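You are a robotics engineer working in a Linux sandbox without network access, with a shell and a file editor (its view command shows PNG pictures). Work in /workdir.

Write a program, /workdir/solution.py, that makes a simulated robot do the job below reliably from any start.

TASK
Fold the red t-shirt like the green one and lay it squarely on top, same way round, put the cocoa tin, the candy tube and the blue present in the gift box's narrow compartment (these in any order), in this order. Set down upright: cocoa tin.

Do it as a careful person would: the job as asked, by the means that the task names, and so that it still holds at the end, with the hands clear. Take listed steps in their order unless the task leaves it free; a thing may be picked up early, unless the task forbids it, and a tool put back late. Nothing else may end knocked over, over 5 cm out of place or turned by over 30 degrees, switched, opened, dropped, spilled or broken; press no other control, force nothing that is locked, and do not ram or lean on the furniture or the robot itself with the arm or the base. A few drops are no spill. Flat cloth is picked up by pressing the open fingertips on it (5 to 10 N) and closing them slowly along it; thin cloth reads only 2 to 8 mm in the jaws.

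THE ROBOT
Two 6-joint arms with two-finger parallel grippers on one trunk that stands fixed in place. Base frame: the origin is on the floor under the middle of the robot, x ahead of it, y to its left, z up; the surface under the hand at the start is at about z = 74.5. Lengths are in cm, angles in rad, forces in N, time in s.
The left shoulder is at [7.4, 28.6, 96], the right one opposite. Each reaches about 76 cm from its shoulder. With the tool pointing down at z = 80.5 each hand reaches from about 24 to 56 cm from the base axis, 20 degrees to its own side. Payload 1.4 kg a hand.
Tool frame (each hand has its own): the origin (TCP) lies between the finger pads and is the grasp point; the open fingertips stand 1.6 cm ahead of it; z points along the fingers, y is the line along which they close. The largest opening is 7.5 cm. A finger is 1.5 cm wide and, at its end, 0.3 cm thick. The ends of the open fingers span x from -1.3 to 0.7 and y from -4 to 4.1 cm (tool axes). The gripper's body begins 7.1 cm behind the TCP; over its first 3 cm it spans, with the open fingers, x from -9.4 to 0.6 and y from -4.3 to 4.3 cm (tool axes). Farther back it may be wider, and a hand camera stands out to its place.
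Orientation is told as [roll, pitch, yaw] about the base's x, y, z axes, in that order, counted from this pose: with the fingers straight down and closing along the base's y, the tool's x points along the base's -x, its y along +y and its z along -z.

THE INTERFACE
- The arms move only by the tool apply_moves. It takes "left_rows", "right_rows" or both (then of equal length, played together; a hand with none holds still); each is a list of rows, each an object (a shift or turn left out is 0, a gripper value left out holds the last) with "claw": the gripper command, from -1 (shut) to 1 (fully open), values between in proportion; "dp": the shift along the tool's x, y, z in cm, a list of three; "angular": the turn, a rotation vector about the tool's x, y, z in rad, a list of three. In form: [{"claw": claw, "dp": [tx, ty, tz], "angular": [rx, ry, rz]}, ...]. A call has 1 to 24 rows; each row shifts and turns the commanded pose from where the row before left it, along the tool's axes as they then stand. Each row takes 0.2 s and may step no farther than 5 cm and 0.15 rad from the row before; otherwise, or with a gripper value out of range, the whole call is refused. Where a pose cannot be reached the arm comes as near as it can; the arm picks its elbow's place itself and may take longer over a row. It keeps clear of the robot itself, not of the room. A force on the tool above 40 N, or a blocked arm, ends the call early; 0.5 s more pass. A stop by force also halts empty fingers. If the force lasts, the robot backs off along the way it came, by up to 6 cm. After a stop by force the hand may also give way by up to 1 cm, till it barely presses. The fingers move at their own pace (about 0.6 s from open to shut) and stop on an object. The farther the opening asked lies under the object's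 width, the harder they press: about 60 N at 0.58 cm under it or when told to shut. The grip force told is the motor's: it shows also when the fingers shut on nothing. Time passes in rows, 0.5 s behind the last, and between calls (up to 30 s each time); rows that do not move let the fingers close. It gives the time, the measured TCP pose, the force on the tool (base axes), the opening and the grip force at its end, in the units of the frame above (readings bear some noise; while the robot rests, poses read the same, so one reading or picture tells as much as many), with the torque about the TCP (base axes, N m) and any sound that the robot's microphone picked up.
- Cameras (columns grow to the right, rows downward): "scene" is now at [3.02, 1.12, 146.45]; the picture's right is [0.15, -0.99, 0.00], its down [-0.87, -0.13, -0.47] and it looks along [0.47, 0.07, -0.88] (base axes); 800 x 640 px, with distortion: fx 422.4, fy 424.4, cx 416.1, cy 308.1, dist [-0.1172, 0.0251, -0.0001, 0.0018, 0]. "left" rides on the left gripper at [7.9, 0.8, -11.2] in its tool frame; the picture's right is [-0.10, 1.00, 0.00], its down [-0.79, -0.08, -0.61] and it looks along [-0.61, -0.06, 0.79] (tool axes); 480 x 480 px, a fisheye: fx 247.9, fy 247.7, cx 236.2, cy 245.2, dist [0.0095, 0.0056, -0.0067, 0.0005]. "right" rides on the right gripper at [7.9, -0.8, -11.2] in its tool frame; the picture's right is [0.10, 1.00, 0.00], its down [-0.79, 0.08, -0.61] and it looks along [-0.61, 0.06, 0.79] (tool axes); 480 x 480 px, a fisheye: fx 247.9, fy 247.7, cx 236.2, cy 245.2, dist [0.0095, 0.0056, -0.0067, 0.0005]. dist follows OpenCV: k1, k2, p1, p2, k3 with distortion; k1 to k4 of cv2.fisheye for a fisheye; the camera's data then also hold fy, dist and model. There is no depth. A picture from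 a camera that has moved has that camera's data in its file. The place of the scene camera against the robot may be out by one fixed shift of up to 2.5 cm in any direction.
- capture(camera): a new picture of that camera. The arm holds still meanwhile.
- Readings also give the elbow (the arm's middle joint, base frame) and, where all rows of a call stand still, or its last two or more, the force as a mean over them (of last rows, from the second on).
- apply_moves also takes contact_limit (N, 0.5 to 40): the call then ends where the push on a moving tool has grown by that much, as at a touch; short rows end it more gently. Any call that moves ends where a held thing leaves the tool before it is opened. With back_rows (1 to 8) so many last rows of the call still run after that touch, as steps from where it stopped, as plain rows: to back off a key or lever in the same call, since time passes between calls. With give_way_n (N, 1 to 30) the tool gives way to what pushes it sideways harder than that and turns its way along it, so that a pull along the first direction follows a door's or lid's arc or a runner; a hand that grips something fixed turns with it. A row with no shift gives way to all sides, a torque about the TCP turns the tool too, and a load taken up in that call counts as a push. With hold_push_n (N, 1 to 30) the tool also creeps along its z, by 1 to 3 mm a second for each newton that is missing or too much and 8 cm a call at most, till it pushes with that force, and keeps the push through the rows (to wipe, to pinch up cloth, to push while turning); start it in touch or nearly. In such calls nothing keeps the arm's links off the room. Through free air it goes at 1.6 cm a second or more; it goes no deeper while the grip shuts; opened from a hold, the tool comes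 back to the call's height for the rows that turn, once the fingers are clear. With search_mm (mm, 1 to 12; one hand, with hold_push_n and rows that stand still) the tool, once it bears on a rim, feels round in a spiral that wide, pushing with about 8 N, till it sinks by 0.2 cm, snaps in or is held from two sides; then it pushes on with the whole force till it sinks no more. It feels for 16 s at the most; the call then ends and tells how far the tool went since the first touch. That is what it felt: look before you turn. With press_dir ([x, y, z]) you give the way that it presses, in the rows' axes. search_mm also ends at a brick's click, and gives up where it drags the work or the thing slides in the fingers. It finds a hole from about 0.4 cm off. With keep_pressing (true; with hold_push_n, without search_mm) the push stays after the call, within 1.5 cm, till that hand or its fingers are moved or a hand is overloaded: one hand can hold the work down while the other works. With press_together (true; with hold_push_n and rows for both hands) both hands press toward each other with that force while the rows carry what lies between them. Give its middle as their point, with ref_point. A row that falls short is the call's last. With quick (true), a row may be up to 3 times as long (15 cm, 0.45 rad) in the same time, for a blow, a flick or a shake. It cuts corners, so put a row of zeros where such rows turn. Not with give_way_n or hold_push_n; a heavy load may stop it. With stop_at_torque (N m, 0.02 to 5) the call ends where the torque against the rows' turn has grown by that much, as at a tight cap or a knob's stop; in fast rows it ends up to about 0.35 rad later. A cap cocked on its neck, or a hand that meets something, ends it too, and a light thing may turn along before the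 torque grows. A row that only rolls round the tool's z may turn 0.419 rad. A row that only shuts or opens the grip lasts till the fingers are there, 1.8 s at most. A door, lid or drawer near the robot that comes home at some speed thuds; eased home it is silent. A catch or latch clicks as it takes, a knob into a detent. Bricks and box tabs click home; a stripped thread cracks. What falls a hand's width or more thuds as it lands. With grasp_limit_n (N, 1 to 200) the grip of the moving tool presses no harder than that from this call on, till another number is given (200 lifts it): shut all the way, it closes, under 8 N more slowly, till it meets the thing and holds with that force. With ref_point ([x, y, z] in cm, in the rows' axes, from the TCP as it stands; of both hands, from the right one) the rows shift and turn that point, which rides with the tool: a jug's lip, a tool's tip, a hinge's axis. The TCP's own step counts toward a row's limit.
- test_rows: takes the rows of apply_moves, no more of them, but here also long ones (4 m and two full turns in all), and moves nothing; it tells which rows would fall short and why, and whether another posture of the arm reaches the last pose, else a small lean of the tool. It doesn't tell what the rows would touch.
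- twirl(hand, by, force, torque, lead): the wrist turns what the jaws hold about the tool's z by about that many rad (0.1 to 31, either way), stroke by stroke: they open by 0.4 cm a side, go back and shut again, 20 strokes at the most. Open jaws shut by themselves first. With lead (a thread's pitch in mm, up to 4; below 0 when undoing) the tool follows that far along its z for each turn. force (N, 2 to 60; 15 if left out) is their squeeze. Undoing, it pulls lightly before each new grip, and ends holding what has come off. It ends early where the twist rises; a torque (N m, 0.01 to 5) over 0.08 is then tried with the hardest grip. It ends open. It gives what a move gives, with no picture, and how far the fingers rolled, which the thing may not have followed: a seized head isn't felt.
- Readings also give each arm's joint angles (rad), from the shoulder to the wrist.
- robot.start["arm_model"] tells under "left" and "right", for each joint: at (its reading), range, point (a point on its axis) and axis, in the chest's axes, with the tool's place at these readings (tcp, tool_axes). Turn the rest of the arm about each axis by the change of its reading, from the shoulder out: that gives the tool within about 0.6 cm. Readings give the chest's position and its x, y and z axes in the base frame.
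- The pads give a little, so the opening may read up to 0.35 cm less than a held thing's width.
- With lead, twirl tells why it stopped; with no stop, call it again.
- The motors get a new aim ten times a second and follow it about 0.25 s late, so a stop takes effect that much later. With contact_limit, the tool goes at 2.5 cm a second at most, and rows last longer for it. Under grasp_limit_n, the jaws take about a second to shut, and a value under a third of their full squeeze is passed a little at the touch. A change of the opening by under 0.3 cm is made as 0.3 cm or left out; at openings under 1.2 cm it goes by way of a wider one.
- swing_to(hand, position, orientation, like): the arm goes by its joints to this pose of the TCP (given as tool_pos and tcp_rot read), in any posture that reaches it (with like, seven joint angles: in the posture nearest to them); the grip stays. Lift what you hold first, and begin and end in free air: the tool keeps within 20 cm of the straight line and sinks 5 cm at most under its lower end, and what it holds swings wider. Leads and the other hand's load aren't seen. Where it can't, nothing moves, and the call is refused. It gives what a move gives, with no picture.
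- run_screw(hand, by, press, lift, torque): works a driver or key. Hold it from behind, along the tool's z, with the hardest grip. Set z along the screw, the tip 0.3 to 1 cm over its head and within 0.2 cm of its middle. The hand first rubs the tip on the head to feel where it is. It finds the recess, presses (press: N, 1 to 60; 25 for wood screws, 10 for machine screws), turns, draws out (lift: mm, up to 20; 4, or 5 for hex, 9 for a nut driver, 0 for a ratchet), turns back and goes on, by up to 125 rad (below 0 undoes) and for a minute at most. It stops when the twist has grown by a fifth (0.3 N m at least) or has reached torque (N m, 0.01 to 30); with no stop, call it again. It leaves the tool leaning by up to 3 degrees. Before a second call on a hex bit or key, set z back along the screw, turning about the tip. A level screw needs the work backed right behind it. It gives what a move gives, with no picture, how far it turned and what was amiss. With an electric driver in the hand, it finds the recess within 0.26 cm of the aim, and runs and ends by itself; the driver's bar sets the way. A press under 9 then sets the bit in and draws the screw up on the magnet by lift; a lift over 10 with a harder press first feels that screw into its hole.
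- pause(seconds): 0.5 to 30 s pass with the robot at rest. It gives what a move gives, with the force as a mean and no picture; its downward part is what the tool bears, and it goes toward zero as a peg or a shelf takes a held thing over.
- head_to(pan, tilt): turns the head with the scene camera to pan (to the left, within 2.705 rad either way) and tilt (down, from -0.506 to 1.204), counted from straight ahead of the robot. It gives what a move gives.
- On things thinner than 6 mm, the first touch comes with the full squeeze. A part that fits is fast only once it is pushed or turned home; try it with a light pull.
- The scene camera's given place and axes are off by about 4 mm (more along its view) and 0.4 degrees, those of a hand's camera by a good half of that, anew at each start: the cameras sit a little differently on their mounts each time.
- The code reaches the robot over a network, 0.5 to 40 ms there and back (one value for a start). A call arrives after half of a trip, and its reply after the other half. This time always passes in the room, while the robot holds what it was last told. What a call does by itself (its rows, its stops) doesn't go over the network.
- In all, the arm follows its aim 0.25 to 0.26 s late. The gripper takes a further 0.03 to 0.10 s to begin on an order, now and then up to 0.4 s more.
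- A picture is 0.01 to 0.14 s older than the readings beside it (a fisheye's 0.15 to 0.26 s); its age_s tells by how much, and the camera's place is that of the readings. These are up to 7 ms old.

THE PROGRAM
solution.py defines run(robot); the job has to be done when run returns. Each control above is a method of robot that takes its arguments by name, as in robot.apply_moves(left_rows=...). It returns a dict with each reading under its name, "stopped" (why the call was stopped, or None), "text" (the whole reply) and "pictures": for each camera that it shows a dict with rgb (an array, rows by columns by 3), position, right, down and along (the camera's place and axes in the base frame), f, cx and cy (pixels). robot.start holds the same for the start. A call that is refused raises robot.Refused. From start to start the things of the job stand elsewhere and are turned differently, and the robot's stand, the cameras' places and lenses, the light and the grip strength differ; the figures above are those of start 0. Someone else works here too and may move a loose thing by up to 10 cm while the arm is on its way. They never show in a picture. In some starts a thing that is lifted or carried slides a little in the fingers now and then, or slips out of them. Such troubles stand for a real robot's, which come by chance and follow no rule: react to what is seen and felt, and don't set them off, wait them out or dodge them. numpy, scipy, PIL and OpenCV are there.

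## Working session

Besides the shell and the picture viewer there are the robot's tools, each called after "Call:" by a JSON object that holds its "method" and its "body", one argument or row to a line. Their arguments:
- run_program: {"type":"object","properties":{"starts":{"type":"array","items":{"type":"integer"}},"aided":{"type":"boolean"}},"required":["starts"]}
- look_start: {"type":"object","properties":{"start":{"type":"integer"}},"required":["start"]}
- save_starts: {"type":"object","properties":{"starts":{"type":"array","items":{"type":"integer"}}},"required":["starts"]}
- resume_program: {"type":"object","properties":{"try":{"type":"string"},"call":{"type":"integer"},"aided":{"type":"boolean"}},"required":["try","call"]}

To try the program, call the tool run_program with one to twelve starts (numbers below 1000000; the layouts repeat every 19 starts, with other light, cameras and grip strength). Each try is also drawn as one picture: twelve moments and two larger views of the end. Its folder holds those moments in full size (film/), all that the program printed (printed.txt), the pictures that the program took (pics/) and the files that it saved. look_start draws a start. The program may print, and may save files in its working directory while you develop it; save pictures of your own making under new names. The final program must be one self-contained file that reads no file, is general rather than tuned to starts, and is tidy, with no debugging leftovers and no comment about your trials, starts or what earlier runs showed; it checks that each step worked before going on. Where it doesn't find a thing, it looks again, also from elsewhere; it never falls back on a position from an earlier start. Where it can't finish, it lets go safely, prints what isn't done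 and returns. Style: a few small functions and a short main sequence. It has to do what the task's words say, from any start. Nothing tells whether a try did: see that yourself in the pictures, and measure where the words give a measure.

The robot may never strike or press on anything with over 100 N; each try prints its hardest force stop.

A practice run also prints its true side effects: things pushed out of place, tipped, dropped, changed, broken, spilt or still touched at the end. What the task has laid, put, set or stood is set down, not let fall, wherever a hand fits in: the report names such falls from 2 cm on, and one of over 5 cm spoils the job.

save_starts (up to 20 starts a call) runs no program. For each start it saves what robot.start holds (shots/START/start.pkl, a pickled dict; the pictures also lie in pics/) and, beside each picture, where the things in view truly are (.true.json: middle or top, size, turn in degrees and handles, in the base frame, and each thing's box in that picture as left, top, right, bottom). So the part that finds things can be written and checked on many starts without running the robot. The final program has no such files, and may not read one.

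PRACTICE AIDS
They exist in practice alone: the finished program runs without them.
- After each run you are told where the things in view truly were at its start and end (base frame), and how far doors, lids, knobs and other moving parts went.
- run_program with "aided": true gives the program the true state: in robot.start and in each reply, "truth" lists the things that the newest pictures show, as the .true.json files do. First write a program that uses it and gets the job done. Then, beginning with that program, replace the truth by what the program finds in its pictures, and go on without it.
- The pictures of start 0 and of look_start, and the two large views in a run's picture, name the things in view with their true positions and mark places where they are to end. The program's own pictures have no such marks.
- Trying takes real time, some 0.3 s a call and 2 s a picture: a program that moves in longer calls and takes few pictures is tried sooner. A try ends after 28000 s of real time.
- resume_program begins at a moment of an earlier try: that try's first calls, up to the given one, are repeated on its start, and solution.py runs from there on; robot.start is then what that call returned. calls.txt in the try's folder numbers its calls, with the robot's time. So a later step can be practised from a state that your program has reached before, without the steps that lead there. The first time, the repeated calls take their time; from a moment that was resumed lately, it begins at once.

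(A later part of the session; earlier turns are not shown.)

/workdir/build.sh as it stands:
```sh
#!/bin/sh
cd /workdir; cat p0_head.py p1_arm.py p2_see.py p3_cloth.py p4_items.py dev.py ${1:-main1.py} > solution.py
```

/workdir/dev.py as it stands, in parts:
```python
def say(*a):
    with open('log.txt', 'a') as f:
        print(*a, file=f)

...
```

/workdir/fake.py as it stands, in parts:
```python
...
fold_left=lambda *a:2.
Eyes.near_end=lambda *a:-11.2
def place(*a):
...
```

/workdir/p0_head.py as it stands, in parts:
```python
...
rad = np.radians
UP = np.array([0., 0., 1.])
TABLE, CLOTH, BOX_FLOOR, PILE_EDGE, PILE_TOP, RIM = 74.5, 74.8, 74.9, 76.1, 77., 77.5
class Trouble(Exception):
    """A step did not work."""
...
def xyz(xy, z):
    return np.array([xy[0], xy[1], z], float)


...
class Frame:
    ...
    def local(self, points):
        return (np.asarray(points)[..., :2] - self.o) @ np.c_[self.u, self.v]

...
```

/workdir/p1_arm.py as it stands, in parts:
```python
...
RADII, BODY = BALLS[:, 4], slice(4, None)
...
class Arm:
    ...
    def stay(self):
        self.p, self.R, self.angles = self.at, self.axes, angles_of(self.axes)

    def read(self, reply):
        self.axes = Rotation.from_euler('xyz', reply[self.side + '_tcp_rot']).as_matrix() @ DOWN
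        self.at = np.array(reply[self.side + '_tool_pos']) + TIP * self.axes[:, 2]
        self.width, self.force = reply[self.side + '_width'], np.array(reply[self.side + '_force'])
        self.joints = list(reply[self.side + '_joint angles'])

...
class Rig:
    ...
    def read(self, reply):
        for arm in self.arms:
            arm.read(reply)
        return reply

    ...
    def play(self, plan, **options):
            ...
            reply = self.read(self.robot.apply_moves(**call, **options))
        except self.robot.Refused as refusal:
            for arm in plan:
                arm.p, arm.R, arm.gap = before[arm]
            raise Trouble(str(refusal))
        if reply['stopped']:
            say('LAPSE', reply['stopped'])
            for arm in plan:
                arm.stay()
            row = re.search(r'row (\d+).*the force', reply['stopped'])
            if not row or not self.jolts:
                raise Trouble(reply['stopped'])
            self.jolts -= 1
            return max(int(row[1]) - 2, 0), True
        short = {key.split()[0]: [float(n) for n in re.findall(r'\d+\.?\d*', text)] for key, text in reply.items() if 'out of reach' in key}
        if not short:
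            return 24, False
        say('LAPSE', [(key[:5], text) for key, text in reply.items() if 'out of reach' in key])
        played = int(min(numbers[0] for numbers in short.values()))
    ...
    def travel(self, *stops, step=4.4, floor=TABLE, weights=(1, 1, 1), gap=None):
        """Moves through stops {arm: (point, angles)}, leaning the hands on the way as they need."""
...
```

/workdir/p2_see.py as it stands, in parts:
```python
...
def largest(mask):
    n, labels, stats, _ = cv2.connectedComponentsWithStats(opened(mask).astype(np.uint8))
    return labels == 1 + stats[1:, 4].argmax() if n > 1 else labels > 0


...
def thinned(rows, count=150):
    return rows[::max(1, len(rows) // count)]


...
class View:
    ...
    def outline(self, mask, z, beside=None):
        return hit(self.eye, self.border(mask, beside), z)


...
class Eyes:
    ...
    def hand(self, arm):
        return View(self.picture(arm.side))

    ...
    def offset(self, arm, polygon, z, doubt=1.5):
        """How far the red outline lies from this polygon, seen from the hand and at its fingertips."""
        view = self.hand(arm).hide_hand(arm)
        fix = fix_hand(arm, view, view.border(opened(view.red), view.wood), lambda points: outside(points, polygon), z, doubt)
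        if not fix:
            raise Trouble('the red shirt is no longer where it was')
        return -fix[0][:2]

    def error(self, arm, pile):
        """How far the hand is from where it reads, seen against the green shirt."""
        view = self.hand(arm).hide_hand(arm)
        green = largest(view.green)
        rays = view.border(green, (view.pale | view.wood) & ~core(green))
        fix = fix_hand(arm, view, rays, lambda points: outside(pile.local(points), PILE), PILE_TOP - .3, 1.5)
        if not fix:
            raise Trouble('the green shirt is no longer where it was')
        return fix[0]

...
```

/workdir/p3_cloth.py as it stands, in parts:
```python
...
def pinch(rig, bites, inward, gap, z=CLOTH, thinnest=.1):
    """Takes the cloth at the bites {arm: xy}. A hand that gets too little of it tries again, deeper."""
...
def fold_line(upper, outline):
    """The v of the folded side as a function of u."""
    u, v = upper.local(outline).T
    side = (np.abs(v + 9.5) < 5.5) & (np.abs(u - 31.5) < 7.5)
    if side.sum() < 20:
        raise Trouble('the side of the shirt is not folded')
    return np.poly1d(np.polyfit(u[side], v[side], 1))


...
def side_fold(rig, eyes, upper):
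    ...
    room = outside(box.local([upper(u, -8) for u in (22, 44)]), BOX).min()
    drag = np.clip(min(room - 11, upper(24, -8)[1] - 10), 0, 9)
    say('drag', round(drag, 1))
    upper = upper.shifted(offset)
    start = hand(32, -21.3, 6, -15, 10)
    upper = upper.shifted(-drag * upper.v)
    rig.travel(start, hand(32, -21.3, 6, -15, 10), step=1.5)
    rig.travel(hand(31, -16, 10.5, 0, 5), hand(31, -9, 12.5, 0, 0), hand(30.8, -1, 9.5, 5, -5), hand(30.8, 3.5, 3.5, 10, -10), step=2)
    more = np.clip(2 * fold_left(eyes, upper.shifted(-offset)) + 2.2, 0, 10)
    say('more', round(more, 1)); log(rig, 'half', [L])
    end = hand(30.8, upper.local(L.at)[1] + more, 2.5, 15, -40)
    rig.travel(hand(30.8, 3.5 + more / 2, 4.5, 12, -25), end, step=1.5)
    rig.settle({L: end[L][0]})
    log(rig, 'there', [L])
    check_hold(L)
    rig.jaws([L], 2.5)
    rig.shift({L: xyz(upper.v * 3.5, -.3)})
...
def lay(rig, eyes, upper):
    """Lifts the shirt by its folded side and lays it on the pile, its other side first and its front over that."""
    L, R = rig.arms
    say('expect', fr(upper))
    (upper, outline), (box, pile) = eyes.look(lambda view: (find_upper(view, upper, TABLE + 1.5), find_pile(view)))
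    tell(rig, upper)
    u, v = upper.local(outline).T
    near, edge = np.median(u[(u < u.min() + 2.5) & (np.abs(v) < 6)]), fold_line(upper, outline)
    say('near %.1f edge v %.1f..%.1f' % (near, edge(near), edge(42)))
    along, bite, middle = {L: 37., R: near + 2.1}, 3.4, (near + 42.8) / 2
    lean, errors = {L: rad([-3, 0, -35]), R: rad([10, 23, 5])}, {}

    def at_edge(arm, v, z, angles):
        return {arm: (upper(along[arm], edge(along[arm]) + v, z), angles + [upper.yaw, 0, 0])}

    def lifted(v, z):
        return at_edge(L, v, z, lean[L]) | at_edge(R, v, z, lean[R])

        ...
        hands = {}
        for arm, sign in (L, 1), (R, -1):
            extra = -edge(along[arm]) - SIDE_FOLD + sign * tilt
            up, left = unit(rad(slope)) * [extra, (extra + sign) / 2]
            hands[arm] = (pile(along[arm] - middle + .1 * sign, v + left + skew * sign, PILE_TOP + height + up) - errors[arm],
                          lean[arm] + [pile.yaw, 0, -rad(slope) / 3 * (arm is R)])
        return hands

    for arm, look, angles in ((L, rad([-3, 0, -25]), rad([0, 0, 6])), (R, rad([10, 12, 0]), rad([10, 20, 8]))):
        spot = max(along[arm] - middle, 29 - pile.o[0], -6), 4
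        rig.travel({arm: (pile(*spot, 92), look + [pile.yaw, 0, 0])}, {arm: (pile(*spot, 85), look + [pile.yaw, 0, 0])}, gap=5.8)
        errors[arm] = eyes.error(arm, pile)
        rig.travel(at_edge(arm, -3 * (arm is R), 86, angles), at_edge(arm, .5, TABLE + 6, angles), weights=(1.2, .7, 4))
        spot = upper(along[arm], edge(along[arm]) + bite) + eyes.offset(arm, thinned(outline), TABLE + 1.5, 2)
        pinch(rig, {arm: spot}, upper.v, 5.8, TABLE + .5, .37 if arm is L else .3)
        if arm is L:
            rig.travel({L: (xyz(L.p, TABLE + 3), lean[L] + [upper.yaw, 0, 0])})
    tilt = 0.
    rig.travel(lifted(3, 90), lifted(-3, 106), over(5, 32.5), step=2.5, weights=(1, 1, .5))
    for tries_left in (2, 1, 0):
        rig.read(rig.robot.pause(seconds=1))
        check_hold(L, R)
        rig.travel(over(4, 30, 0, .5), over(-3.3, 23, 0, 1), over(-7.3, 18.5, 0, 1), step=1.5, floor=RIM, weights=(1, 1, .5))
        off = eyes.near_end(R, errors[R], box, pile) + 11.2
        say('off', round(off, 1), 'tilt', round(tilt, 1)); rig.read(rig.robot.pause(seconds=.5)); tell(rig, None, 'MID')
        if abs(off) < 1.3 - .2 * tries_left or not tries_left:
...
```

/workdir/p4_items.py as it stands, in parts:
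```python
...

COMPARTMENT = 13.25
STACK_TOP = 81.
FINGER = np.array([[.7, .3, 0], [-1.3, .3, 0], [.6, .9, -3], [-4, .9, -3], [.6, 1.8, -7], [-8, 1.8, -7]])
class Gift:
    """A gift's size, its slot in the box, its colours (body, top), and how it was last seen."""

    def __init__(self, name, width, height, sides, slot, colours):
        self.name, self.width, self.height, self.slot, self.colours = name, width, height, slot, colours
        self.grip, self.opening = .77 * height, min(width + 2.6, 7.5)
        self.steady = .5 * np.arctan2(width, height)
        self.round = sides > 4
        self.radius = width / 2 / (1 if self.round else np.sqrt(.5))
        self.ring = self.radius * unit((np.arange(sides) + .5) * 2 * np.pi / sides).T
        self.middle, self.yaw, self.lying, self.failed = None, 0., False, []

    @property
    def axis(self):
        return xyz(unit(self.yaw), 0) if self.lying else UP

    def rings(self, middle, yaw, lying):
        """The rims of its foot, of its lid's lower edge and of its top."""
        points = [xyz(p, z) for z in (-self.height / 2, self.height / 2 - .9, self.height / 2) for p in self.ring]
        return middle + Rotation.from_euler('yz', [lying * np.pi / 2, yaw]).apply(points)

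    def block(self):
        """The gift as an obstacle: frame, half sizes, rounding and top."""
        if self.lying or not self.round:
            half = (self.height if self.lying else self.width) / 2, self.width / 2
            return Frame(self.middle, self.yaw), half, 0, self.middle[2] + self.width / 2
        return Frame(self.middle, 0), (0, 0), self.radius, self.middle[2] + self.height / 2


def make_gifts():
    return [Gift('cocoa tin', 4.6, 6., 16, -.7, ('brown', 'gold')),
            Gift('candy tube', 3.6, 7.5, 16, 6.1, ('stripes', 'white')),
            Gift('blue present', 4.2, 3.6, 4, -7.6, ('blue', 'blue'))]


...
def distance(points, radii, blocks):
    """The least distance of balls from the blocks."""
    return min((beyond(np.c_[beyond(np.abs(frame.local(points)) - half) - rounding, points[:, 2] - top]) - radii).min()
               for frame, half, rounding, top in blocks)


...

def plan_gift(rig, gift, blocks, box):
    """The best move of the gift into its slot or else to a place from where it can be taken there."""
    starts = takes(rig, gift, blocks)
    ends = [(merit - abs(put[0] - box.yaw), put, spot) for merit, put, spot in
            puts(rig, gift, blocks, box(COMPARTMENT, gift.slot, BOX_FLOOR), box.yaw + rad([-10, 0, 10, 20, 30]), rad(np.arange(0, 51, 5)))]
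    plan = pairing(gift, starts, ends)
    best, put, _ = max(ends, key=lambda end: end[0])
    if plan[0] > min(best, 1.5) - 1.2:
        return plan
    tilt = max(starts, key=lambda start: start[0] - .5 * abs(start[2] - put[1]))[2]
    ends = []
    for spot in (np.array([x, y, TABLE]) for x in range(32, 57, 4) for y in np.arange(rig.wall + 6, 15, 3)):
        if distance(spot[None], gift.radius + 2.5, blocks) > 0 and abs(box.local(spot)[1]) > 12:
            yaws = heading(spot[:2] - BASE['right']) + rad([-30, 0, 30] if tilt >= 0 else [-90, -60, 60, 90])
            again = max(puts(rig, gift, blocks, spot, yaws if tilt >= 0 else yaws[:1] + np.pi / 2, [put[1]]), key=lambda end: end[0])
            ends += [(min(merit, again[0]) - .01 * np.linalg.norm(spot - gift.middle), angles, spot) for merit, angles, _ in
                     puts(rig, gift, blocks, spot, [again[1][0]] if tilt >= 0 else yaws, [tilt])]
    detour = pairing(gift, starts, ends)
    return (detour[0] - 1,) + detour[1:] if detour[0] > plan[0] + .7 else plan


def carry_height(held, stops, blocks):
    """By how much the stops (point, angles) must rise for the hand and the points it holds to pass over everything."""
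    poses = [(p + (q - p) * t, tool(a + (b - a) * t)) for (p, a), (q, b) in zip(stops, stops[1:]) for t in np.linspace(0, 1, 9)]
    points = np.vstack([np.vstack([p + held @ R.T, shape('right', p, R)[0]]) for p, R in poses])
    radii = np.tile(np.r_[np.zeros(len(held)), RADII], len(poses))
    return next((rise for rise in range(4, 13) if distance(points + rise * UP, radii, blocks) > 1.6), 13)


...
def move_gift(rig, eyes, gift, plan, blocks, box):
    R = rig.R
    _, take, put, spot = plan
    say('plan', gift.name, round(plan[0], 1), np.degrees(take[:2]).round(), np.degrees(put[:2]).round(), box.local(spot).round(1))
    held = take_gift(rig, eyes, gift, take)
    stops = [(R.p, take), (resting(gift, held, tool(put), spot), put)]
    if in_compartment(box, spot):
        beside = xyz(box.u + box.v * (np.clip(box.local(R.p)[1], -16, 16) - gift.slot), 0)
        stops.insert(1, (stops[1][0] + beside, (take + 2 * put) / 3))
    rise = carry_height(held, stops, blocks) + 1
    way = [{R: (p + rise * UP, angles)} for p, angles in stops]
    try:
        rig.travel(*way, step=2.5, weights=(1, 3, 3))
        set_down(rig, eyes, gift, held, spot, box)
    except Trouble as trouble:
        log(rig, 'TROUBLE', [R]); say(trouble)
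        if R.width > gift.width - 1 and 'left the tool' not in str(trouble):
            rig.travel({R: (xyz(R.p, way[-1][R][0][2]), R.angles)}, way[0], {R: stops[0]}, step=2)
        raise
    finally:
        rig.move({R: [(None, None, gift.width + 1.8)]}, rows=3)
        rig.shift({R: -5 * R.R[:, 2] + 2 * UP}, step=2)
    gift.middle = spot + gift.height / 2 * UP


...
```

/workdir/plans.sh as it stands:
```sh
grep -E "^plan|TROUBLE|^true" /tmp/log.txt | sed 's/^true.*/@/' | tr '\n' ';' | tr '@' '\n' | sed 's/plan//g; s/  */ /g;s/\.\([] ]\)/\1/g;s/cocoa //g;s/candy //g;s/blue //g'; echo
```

```bash
cd /workdir; cat > ed.py <<'E'
def sub(f,a,b,n=1):
    s=open(f).read(); assert s.count(a)==n,(f,a,s.count(a)); open(f,'w').write(s.replace(a,b))
E
rm -f /tmp/log.txt; (time python3 fake.py $(seq 0 18) > /tmp/fake_old.txt) 2>&1 | grep real; ./plans.sh > /tmp/plans_old.txt
python3 - <<'E'
from ed import sub
f='p4_items.py'
sub(f,"COMPARTMENT = 13.25\n","COMPARTMENT, SLOTS = 13.25, (6.1, -.8, -7.6)\n")
sub(f,'''"""A gift's size, its slot in the box, its colours''','''"""A gift's size, its colours''')
sub(f,"def __init__(self, name, width, height, sides, slot, colours):\n        self.name, self.width, self.height, self.slot, self.colours = name, width, height, slot, colours",
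 "def __init__(self, name, width, height, sides, colours):\n        self.name, self.width, self.height, self.colours = name, width, height, colours")
sub(f,"16, -.7, (","16, ("); sub(f,"16, 6.1, (","16, ("); sub(f,"4, -7.6, (","4, (")
sub(f,'''def plan_gift(rig''','''def free_slot(gift, blocks, box):
    """The gift's spot in the compartment. The tall gifts fill it from the far side, so that none passes over another."""
    spots = [box(COMPARTMENT, v, BOX_FLOOR) for v in (SLOTS if gift.round else SLOTS[::-1])]
    return max(spots, key=lambda spot: min(distance(spot[None], gift.width / 2, blocks), 1))


def plan_gift(rig''')
sub(f,"box(COMPARTMENT, gift.slot, BOX_FLOOR), box.yaw","free_slot(gift, blocks, box), box.yaw")
sub(f,"beside = xyz(box.u + box.v * (np.clip(box.local(R.p)[1], -16, 16) - gift.slot), 0)","beside = xyz(box.v * (np.clip(box.local(R.p)[1], -16, 16) - box.local(spot)[1]), 0)")
sub(f,"radii = np.tile(np.r_[np.zeros(len(held)), RADII], len(poses))\n    return next((rise for rise in range(4, 13) if distance(points + rise * UP, radii, blocks) > 1.6), 13)",
"""radii = np.tile(np.r_[np.zeros(len(held)), RADII], len(poses))
    sag = np.tile(np.r_[np.full(len(held), 2.5), np.full(len(RADII), 1.)], len(poses))
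    return next((rise for rise in range(5, 14) if distance(points + (rise - sag)[:, None] * UP, radii, blocks) > 1.6), 14)""")
sub(f,"carry_height(held, stops, blocks) + 1","carry_height(held, stops, blocks)")
sub(f,"rig.travel(*way, step=2.5,","rig.travel(*way, step=2.2,")
sub(f,"    way = [{R:","    say('   rise', rise)\n    way = [{R:")
sub('p1_arm.py',"""                arm.stay()
            row =""","""                arm.stay()
                arm.unsure = True
            row =""")
f='p2_see.py'
sub(f,'''    def error(self, arm, pile):''','''    def corner(self, arm, upper):
        """The u of the half-folded shirt's near end and the v of its right side there, seen from the hand."""
        view = self.hand(arm)
        u, v = upper.local(view.outline(largest(view.red), TABLE + 1.5)).T
        near = np.sort(np.r_[u[np.abs(v) < 6], np.full(6, 99)])[5]
        side = np.sort(v[np.abs(u - near - 3) < 2])
        if abs(near - 21) > 6 or len(side) < 10:
            raise Trouble('the red shirt is no longer where it was')
        say('corner', near.round(1), side[2].round(1))
        return near, side[2]

    def error(self, arm, pile):''')
f='p3_cloth.py'
sub(f,"side = (np.abs(v + 9.5) < 5.5)","side = (np.abs(v + 9) < 6)")
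sub(f,"+ 2.2, 0, 10)","+ 1.4, 0, 10)")
sub(f,'''    for arm, look, angles in ((L, rad([-3, 0, -25]), rad([0, 0, 6])), (R, rad([10, 12, 0]), rad([10, 20, 8]))):
        spot = max(along[arm] - middle, 29 - pile.o[0], -6), 4
        rig.travel({arm: (pile(*spot, 92), look + [pile.yaw, 0, 0])}, {arm: (pile(*spot, 85), look + [pile.yaw, 0, 0])}, gap=5.8)
        errors[arm] = eyes.error(arm, pile)
        rig.travel(at_edge(arm, -3 * (arm is R), 86, angles), at_edge(arm, .5, TABLE + 6, angles), weights=(1.2, .7, 4))
        spot = upper(along[arm], edge(along[arm]) + bite) + eyes.offset(arm, thinned(outline), TABLE + 1.5, 2)
        pinch(rig, {arm: spot}, upper.v, 5.8, TABLE + .5, .37 if arm is L else .3)
        if arm is L:
            rig.travel({L: (xyz(L.p, TABLE + 3), lean[L] + [upper.yaw, 0, 0])})
''','''    def approach(arm, look, angles, v):
        """Takes the hand's error over the pile, then brings the hand over the folded side."""
        spot = max(along[arm] - middle, 29 - pile.o[0], -6), 4
        rig.travel({arm: (pile(*spot, 92), look + [pile.yaw, 0, 0])}, {arm: (pile(*spot, 85), look + [pile.yaw, 0, 0])}, gap=5.8)
        errors[arm] = eyes.error(arm, pile)
        rig.travel(at_edge(arm, -3 * (arm is R), 86, angles), at_edge(arm, v, TABLE + 6, angles), weights=(1.2, .7, 4))

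    approach(L, rad([-3, 0, -25]), rad([0, 0, 6]), .5)
    spot = upper(along[L], edge(along[L]) + 3.4) + eyes.offset(L, thinned(outline), TABLE + 1.5, 2)
    pinch(rig, {L: spot}, upper.v, 5.8, TABLE + .5, .37)
    rig.travel({L: (xyz(L.p[:2] - 1.5 * upper.v, TABLE + 2.5), lean[L] + [upper.yaw, 0, 0])})
    approach(R, rad([10, 12, 0]), rad([10, 20, 6]), 1.5)
    pinch(rig, {R: upper(*np.add(eyes.corner(R, upper), (2.3, 2.9)))}, upper.v, 5.6, TABLE + .5, .35)
''')
sub(f,"along, bite, middle = {L: 37., R: near + 2.1}, 3.4, (near + 42.8) / 2","along, middle = {L: 37., R: near + 2.1}, (near + 42.8) / 2")
sub('fake.py',"Eyes.near_end=","Eyes.corner=lambda *a:(21.5,-5.5)\nEyes.near_end=")
E
./build.sh main1.py; rm -f /tmp/log.txt; python3 fake.py $(seq 0 18) > /tmp/fake_new.txt; ./plans.sh > /tmp/plans_new.txt; cat /tmp/plans_old.txt /tmp/plans_new.txt; grep rise /tmp/log.txt | awk '{printf "%s ",$2}'; cat /tmp/fake_new.txt | tr '\n' ' ' | sed 's/Done./\n/g; s/  */ /g'
```

```text
real	4m56.103s
Still running in the background as job /tmp/bash_jobs.1000/bc309d195ce8 (pid 11435).bash: ./plans.sh: Permission denied
```

```bash
cd /workdir; cat /tmp/bash_jobs.1000/bc309d195ce8/stdout | cut -c1-400; sh plans.sh
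```

```text
real	4m56.103s
7 7 7 8 7 8 7 7 8 7 7 8 8 7 7 7 7 8 7 7 7 8 8 7 7 8 7 12 8 8 7 7 8 7 7 7 8 7 7 8 7 8 9 11 8 7 7 7 7 8 7 12 7 7 8 8 7 
 0 t=195 play:233 3.6 reachR row 2 [22. 50. 98.] [61. -7. 85.] play:233 2.7 reachR row 0 [22. 50. 98.] [61. -7. 84.] play:233 3.6 reachR row 2 [22. 50. 98.] [ 61. -14. 86.] play:233 2.6 reachR row 0 [22. 50. 98.] [ 61. -14. 86.] play:233 3.6 reachR row 14 [22. 50. 98.] [ 61. -21. 83.] play:233 2.8 reachR row 0 [22. 50. 98.] [ 61. -21. 83.] play:233 2.5 reachR row 1 [22. 50. 98.] [ 59. -21. 88.] 
 1 t=197 play:233 3.5 reachR row 2 [22. 50. 98.] [ 60. -12. 86.] play:233 2.4 reachR row 0 [22. 50. 98.] [ 60. -12. 85.] play:233 3.1 reachR row 15 [22. 50. 98.] [ 59. -26. 83.] play:233 2.3 reachR row 0 [22. 50. 98.] [ 59. -26. 83.] play:233 3.6 reachR row 1 [22. 50. 98.] [ 58. -25. 88.] play:233 3.6 reachR row 3 [22. 50. 98.] [ 59. -19. 87.] play:233 2.5 reachR row 0 [22. 50. 98.] [ 59. -19. 87.
 2 t=195 play:233 3.6 reachR row 21 [22. 50. 98.] [ 63. -11. 86.] play:233 2.6 reachR row 0 [22. 50. 98.] [ 63. -11. 86.] play:233 3.6 reachR row 18 [22. 50. 98.] [ 62. -25. 83.] play:233 2.8 reachR row 0 [22. 50. 98.] [ 62. -25. 83.] play:233 2.4 reachR row 1 [22. 50. 98.] [ 60. -25. 88.] play:233 3.6 reachR row 3 [22. 50. 98.] [ 62. -18. 86.] play:233 2.6 reachR row 0 [22. 50. 98.] [ 62. -18. 85
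 3 t=184 play:233 3.6 reachR row 19 [22. 50. 98.] [60. -3. 85.] play:233 2.7 reachR row 0 [22. 50. 98.] [60. -3. 84.] play:233 1.5 reachR row 18 [22. 50. 98.] [ 59. -17. 83.] play:233 3.6 reachR row 1 [22. 50. 98.] [ 60. -10. 87.] play:233 2.5 reachR row 0 [22. 50. 98.] [ 60. -10. 87.] 
 4 t=191 play:233 3.6 reachR row 3 [22. 50. 98.] [56. -7. 86.] play:233 2.5 reachR row 0 [22. 50. 98.] [56. -7. 85.] play:233 3.6 reachR row 14 [22. 50. 98.] [ 57. -14. 86.] play:233 2.5 reachR row 0 [22. 50. 98.] [ 57. -14. 86.] play:233 1.6 reachR row 1 [22. 50. 98.] [ 56. -21. 88.] 
 5 t=185 play:233 3.6 reachR row 18 [22. 50. 98.] [ 61. -12. 85.] play:233 2.7 reachR row 0 [22. 50. 98.] [ 61. -12. 84.] play:233 3.6 reachR row 14 [22. 50. 98.] [ 58. -26. 84.] play:233 2.7 reachR row 0 [22. 50. 98.] [ 58. -26. 83.] play:233 3.6 reachR row 1 [22. 50. 98.] [ 57. -26. 88.] play:233 3.6 reachR row 2 [22. 50. 98.] [ 59. -19. 87.] play:233 2.5 reachR row 0 [22. 50. 98.] [ 59. -19. 87
 6 t=191 play:233 3.6 reachR row 23 [22. 50. 98.] [56. -9. 86.] play:233 2.6 reachR row 0 [22. 50. 98.] [56. -9. 86.] 
 7 t=192 
 8 t=197 play:233 3.6 reachR row 14 [22. 50. 98.] [ 66. -28. 85.] play:233 3.6 reachR row 1 [22. 50. 98.] [60. -7. 85.] play:233 2.7 reachR row 0 [22. 50. 98.] [60. -7. 84.] play:233 3.6 reachR row 22 [22. 50. 98.] [ 66. -27. 87.] play:233 3.6 reachR row 5 [22. 50. 98.] [ 62. -14. 87.] play:233 2.5 reachR row 0 [22. 50. 98.] [ 62. -14. 87.] play:233 3.6 reachR row 20 [22. 50. 98.] [ 64. -20. 83.] 
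 9 t=186 play:233 3.6 reachR row 17 [22. 50. 98.] [ 63. -19. 88.] play:233 2.4 reachR row 0 [22. 50. 98.] [ 63. -19. 88.] play:233 3.6 reachR row 19 [22. 50. 98.] [65. -6. 88.] play:233 2.7 reachR row 0 [22. 50. 98.] [65. -6. 87.] play:233 2.7 reachR row 0 [22. 50. 98.] [ 64. -12. 86.] play:233 1.8 reachR row 0 [22. 50. 98.] [ 64. -12. 85.] 
 10 t=190 play:233 1.7 reachR row 23 [22. 50. 98.] [ 48. -11. 86.] play:233 1.3 reachR row 0 [22. 50. 98.] [ 48. -11. 88.] 
 11 t=193 play:233 3.6 reachR row 1 [22. 50. 98.] [57. -7. 86.] play:233 2.6 reachR row 0 [22. 50. 98.] [57. -7. 86.] play:233 3.6 reachR row 0 [22. 50. 98.] [ 56. -13. 85.] play:233 2.6 reachR row 0 [22. 50. 98.] [ 56. -13. 84.] play:233 2.6 reachR row 0 [22. 50. 98.] [ 55. -13. 88.] 
 12 t=191 play:233 3.6 reachR row 18 [22. 50. 98.] [ 69. -31. 87.] play:233 3.6 reachR row 5 [22. 50. 98.] [ 65. -10. 87.] play:233 2.6 reachR row 0 [22. 50. 98.] [ 65. -10. 87.] play:233 3.6 reachR row 20 [22. 50. 98.] [ 69. -31. 85.] play:233 3.4 reachR row 3 [22. 50. 98.] [ 67. -16. 85.] play:233 2.6 reachR row 0 [22. 50. 98.] [ 67. -16. 84.] play:233 3.6 reachR row 16 [22. 50. 98.] [ 68. -23. 
 13 t=211 play:233 4.6 wallR row 19 [30. 44. 89.] [ 27. -13. 98.] play:233 2.8 wallR row 5 [22. 50. 98.] [ 29. -31. 111.] play:233 2.8 wallR row 14 [38. 10. 79.] [ 29. -31. 111.] play:233 2.8 wallR row 1 [38. 10. 76.] [ 29. -31. 111.] play:233 2.8 wallR row 4 [38. 10. 73.] [ 29. -31. 111.] play:233 2.8 wallR row 3 [39. 12. 73.] [ 29. -31. 111.] play:233 2.8 wallR row 1 [39. 12. 73.] [ 29. -31. 111
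 14 t=192 play:233 3.6 reachR row 22 [22. 50. 98.] [ 70. -27. 86.] play:233 3.6 reachR row 2 [22. 50. 98.] [ 69. -18. 86.] play:233 2.7 reachR row 0 [22. 50. 98.] [ 69. -18. 85.] play:233 2.7 reachR row 23 [22. 50. 98.] [ 69. -16. 91.] play:233 3.6 reachR row 5 [22. 50. 98.] [68. -5. 91.] play:233 2.6 reachR row 0 [22. 50. 98.] [68. -5. 90.] play:233 3.6 reachR row 19 [22. 50. 98.] [ 68. -12. 86.]
 15 t=182 play:233 2.2 reachR row 19 [22. 50. 98.] [60. -8. 85.] play:233 1.4 reachR row 0 [22. 50. 98.] [60. -8. 84.] play:233 3.6 reachR row 20 [22. 50. 98.] [ 60. -14. 86.] play:233 2.5 reachR row 0 [22. 50. 98.] [ 60. -15. 86.] play:233 3.6 reachR row 21 [22. 50. 98.] [ 60. -21. 83.] play:233 2.8 reachR row 0 [22. 50. 98.] [ 60. -21. 83.] play:233 3.3 reachR row 1 [22. 50. 98.] [ 58. -21. 88.]
 16 t=186 play:233 3.6 reachR row 18 [22. 50. 98.] [ 67. -19. 86.] play:233 2.7 reachR row 0 [22. 50. 98.] [ 67. -19. 86.] play:233 3.6 reachR row 23 [22. 50. 98.] [ 65. -25. 86.] play:233 2.6 reachR row 0 [22. 50. 98.] [ 65. -25. 85.] play:233 3.2 reachR row 16 [22. 50. 98.] [ 64. -32. 83.] play:233 2.4 reachR row 0 [22. 50. 98.] [ 64. -32. 83.] 
 17 t=194 play:233 4.1 wallR row 18 [33. 49. 89.] [ 27. -13. 98.] play:233 1.2 wallR row 12 [46. 14. 77.] [ 34. -15. 98.] play:233 3.6 reachR row 0 [22. 50. 98.] [60. -6. 90.] play:233 2.3 reachR row 0 [22. 50. 98.] [60. -6. 89.] play:233 3.6 reachR row 13 [22. 50. 98.] [ 60. -13. 86.] play:233 2.5 reachR row 0 [22. 50. 98.] [ 59. -13. 86.] play:233 3.6 reachR row 20 [22. 50. 98.] [ 59. -20. 84.] 
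 18 t=188 play:233 3.6 reachR row 15 [22. 50. 98.] [ 70. -34. 88.] play:233 3.6 reachR row 2 [22. 50. 98.] [ 68. -12. 88.] play:233 2.7 reachR row 0 [22. 50. 98.] [ 68. -12. 87.] play:233 3.6 reachR row 17 [22. 50. 98.] [ 70. -34. 86.] play:233 3.6 reachR row 0 [22. 50. 98.] [ 68. -19. 86.] play:233 2.7 reachR row 0 [22. 50. 98.] [ 68. -19. 85.] play:233 3.6 reachR row 11 [22. 50. 98.] [ 70. -34. 

; tin 1.9 [-14 30] [ 1 30] [13.3 6.1]; tube 1.8 [-54 25] [ 1 25] [13.3 -0.8]; present 1.7 [-17 20] [ 1 20] [13.3 -7.6];
; tin 2.0 [-11 25] [-2 25] [13.3 6.1]; present 1.8 [-11 15] [-2 15] [13.2 -7.6]; tube 1.6 [-83 20] [-2 20] [13.2 -0.8];
; tube 1.9 [-5 30] [-3 30] [13.2 6.1]; present 1.7 [ 7 20] [-3 20] [13.2 -7.6]; tin 1.6 [-75 25] [-3 25] [13.2 -0.8];
; tin 1.9 [-0 30] [-1 30] [13.3 6.1]; present 1.7 [-26 20] [-1 20] [13.3 -7.6]; tube 1.7 [-54 25] [-1 25] [13.3 -0.8];
; tin 2.0 [-11 20] [ 6 20] [13.3 6.1]; tube 2.1 [-7 15] [ 6 15] [13.2 -0.8]; present 1.8 [26 15] [ 6 15] [13.2 -7.6];
; tin 2.0 [-13 25] [-11 25] [13.3 6.1]; present 1.8 [ 4 10] [-11 10] [13.2 -7.6]; tube 1.5 [101 20] [-11 20] [13.2 -0.8];
; tube 2.0 [-4 20] [-6 20] [13.2 6.1]; tin 2.1 [-23 15] [-6 15] [13.3 -0.8]; present 1.7 [-19 25] [-6 25] [13.2 -7.6];
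; tube 2.1 [-18 15] [ 3 15] [13.2 6.1]; tin 1.9 [ 3 10] [ 3 10] [13.2 -0.8]; present 1.7 [-50 25] [ 3 25] [13.3 -7.6];
; tin 2.0 [-14 25] [16 25] [13.2 6.1]; tube 1.8 [-63 25] [16 25] [13.2 -0.8]; present 1.7 [11 25] [16 25] [13.2 -7.6];
; present 1.7 [-47 25] [-6 25] [13.2 -7.6]; tube 1.5 [-3 40] [-6 40] [13.2 6.1]; tin 1.7 [-36 35] [-6 35] [13.3 -0.8];
; tube 2.1 [ 3 10] [ 0 10] [13.2 6.1]; present 1.8 [-18 15] [ 0 15] [13.2 -7.6]; tin 0.5 [32 0] [-10 0] [13.2 -0.8];
; tube 1.9 [-19 25] [-7 25] [13.3 6.1]; tin 1.9 [-43 15] [-7 15] [13.2 -0.8]; present 1.7 [-22 25] [-7 25] [13.2 -7.6];
; tube 1.9 [-18 35] [11 35] [13.2 6.1]; tin 1.8 [-37 35] [11 35] [13.2 -0.8]; present 0.3 [-58 30] [31 35] [13.3 -7.6];
; tube 1.9 [ 7 30] [-2 30] [13.3 6.1]; present 1.7 [-21 15] [-2 15] [13.2 -7.6]; tin 1.6 [-69 20] [-2 20] [13.2 -0.8];
; present 0.4 [-34 25] [26 40] [13.2 -7.6]; tube 0.0 [63 45] [ 6 45] [13.2 6.1]; tin 0.4 [-6 40] [ 6 40] [13.3 -0.8];
; tin 1.9 [-3 30] [ 0 30] [13.2 6.1]; tube 2.0 [-6 20] [ 0 20] [13.2 -0.8]; present 1.7 [-49 15] [ 0 15] [13.2 -7.6];
; tube 1.9 [-17 35] [-14 35] [13.2 6.1]; tin 1.9 [-27 30] [-14 30] [13.2 -0.8]; present 1.7 [-73 25] [-14 25] [13.2 -7.6];
; tin 1.9 [-0 30] [-2 30] [13.3 6.1]; tube 2.0 [-1 20] [-2 20] [13.2 -0.8]; present 1.4 [-25 15] [-2 15] [13.2 -7.6];
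; tube 1.5 [-24 40] [ 6 40] [13.3 6.1]; tin 1.8 [-23 35] [ 6 35] [13.3 -0.8]; present 0.6 [ 9 40] [26 40] [13.2 -7.6];
```

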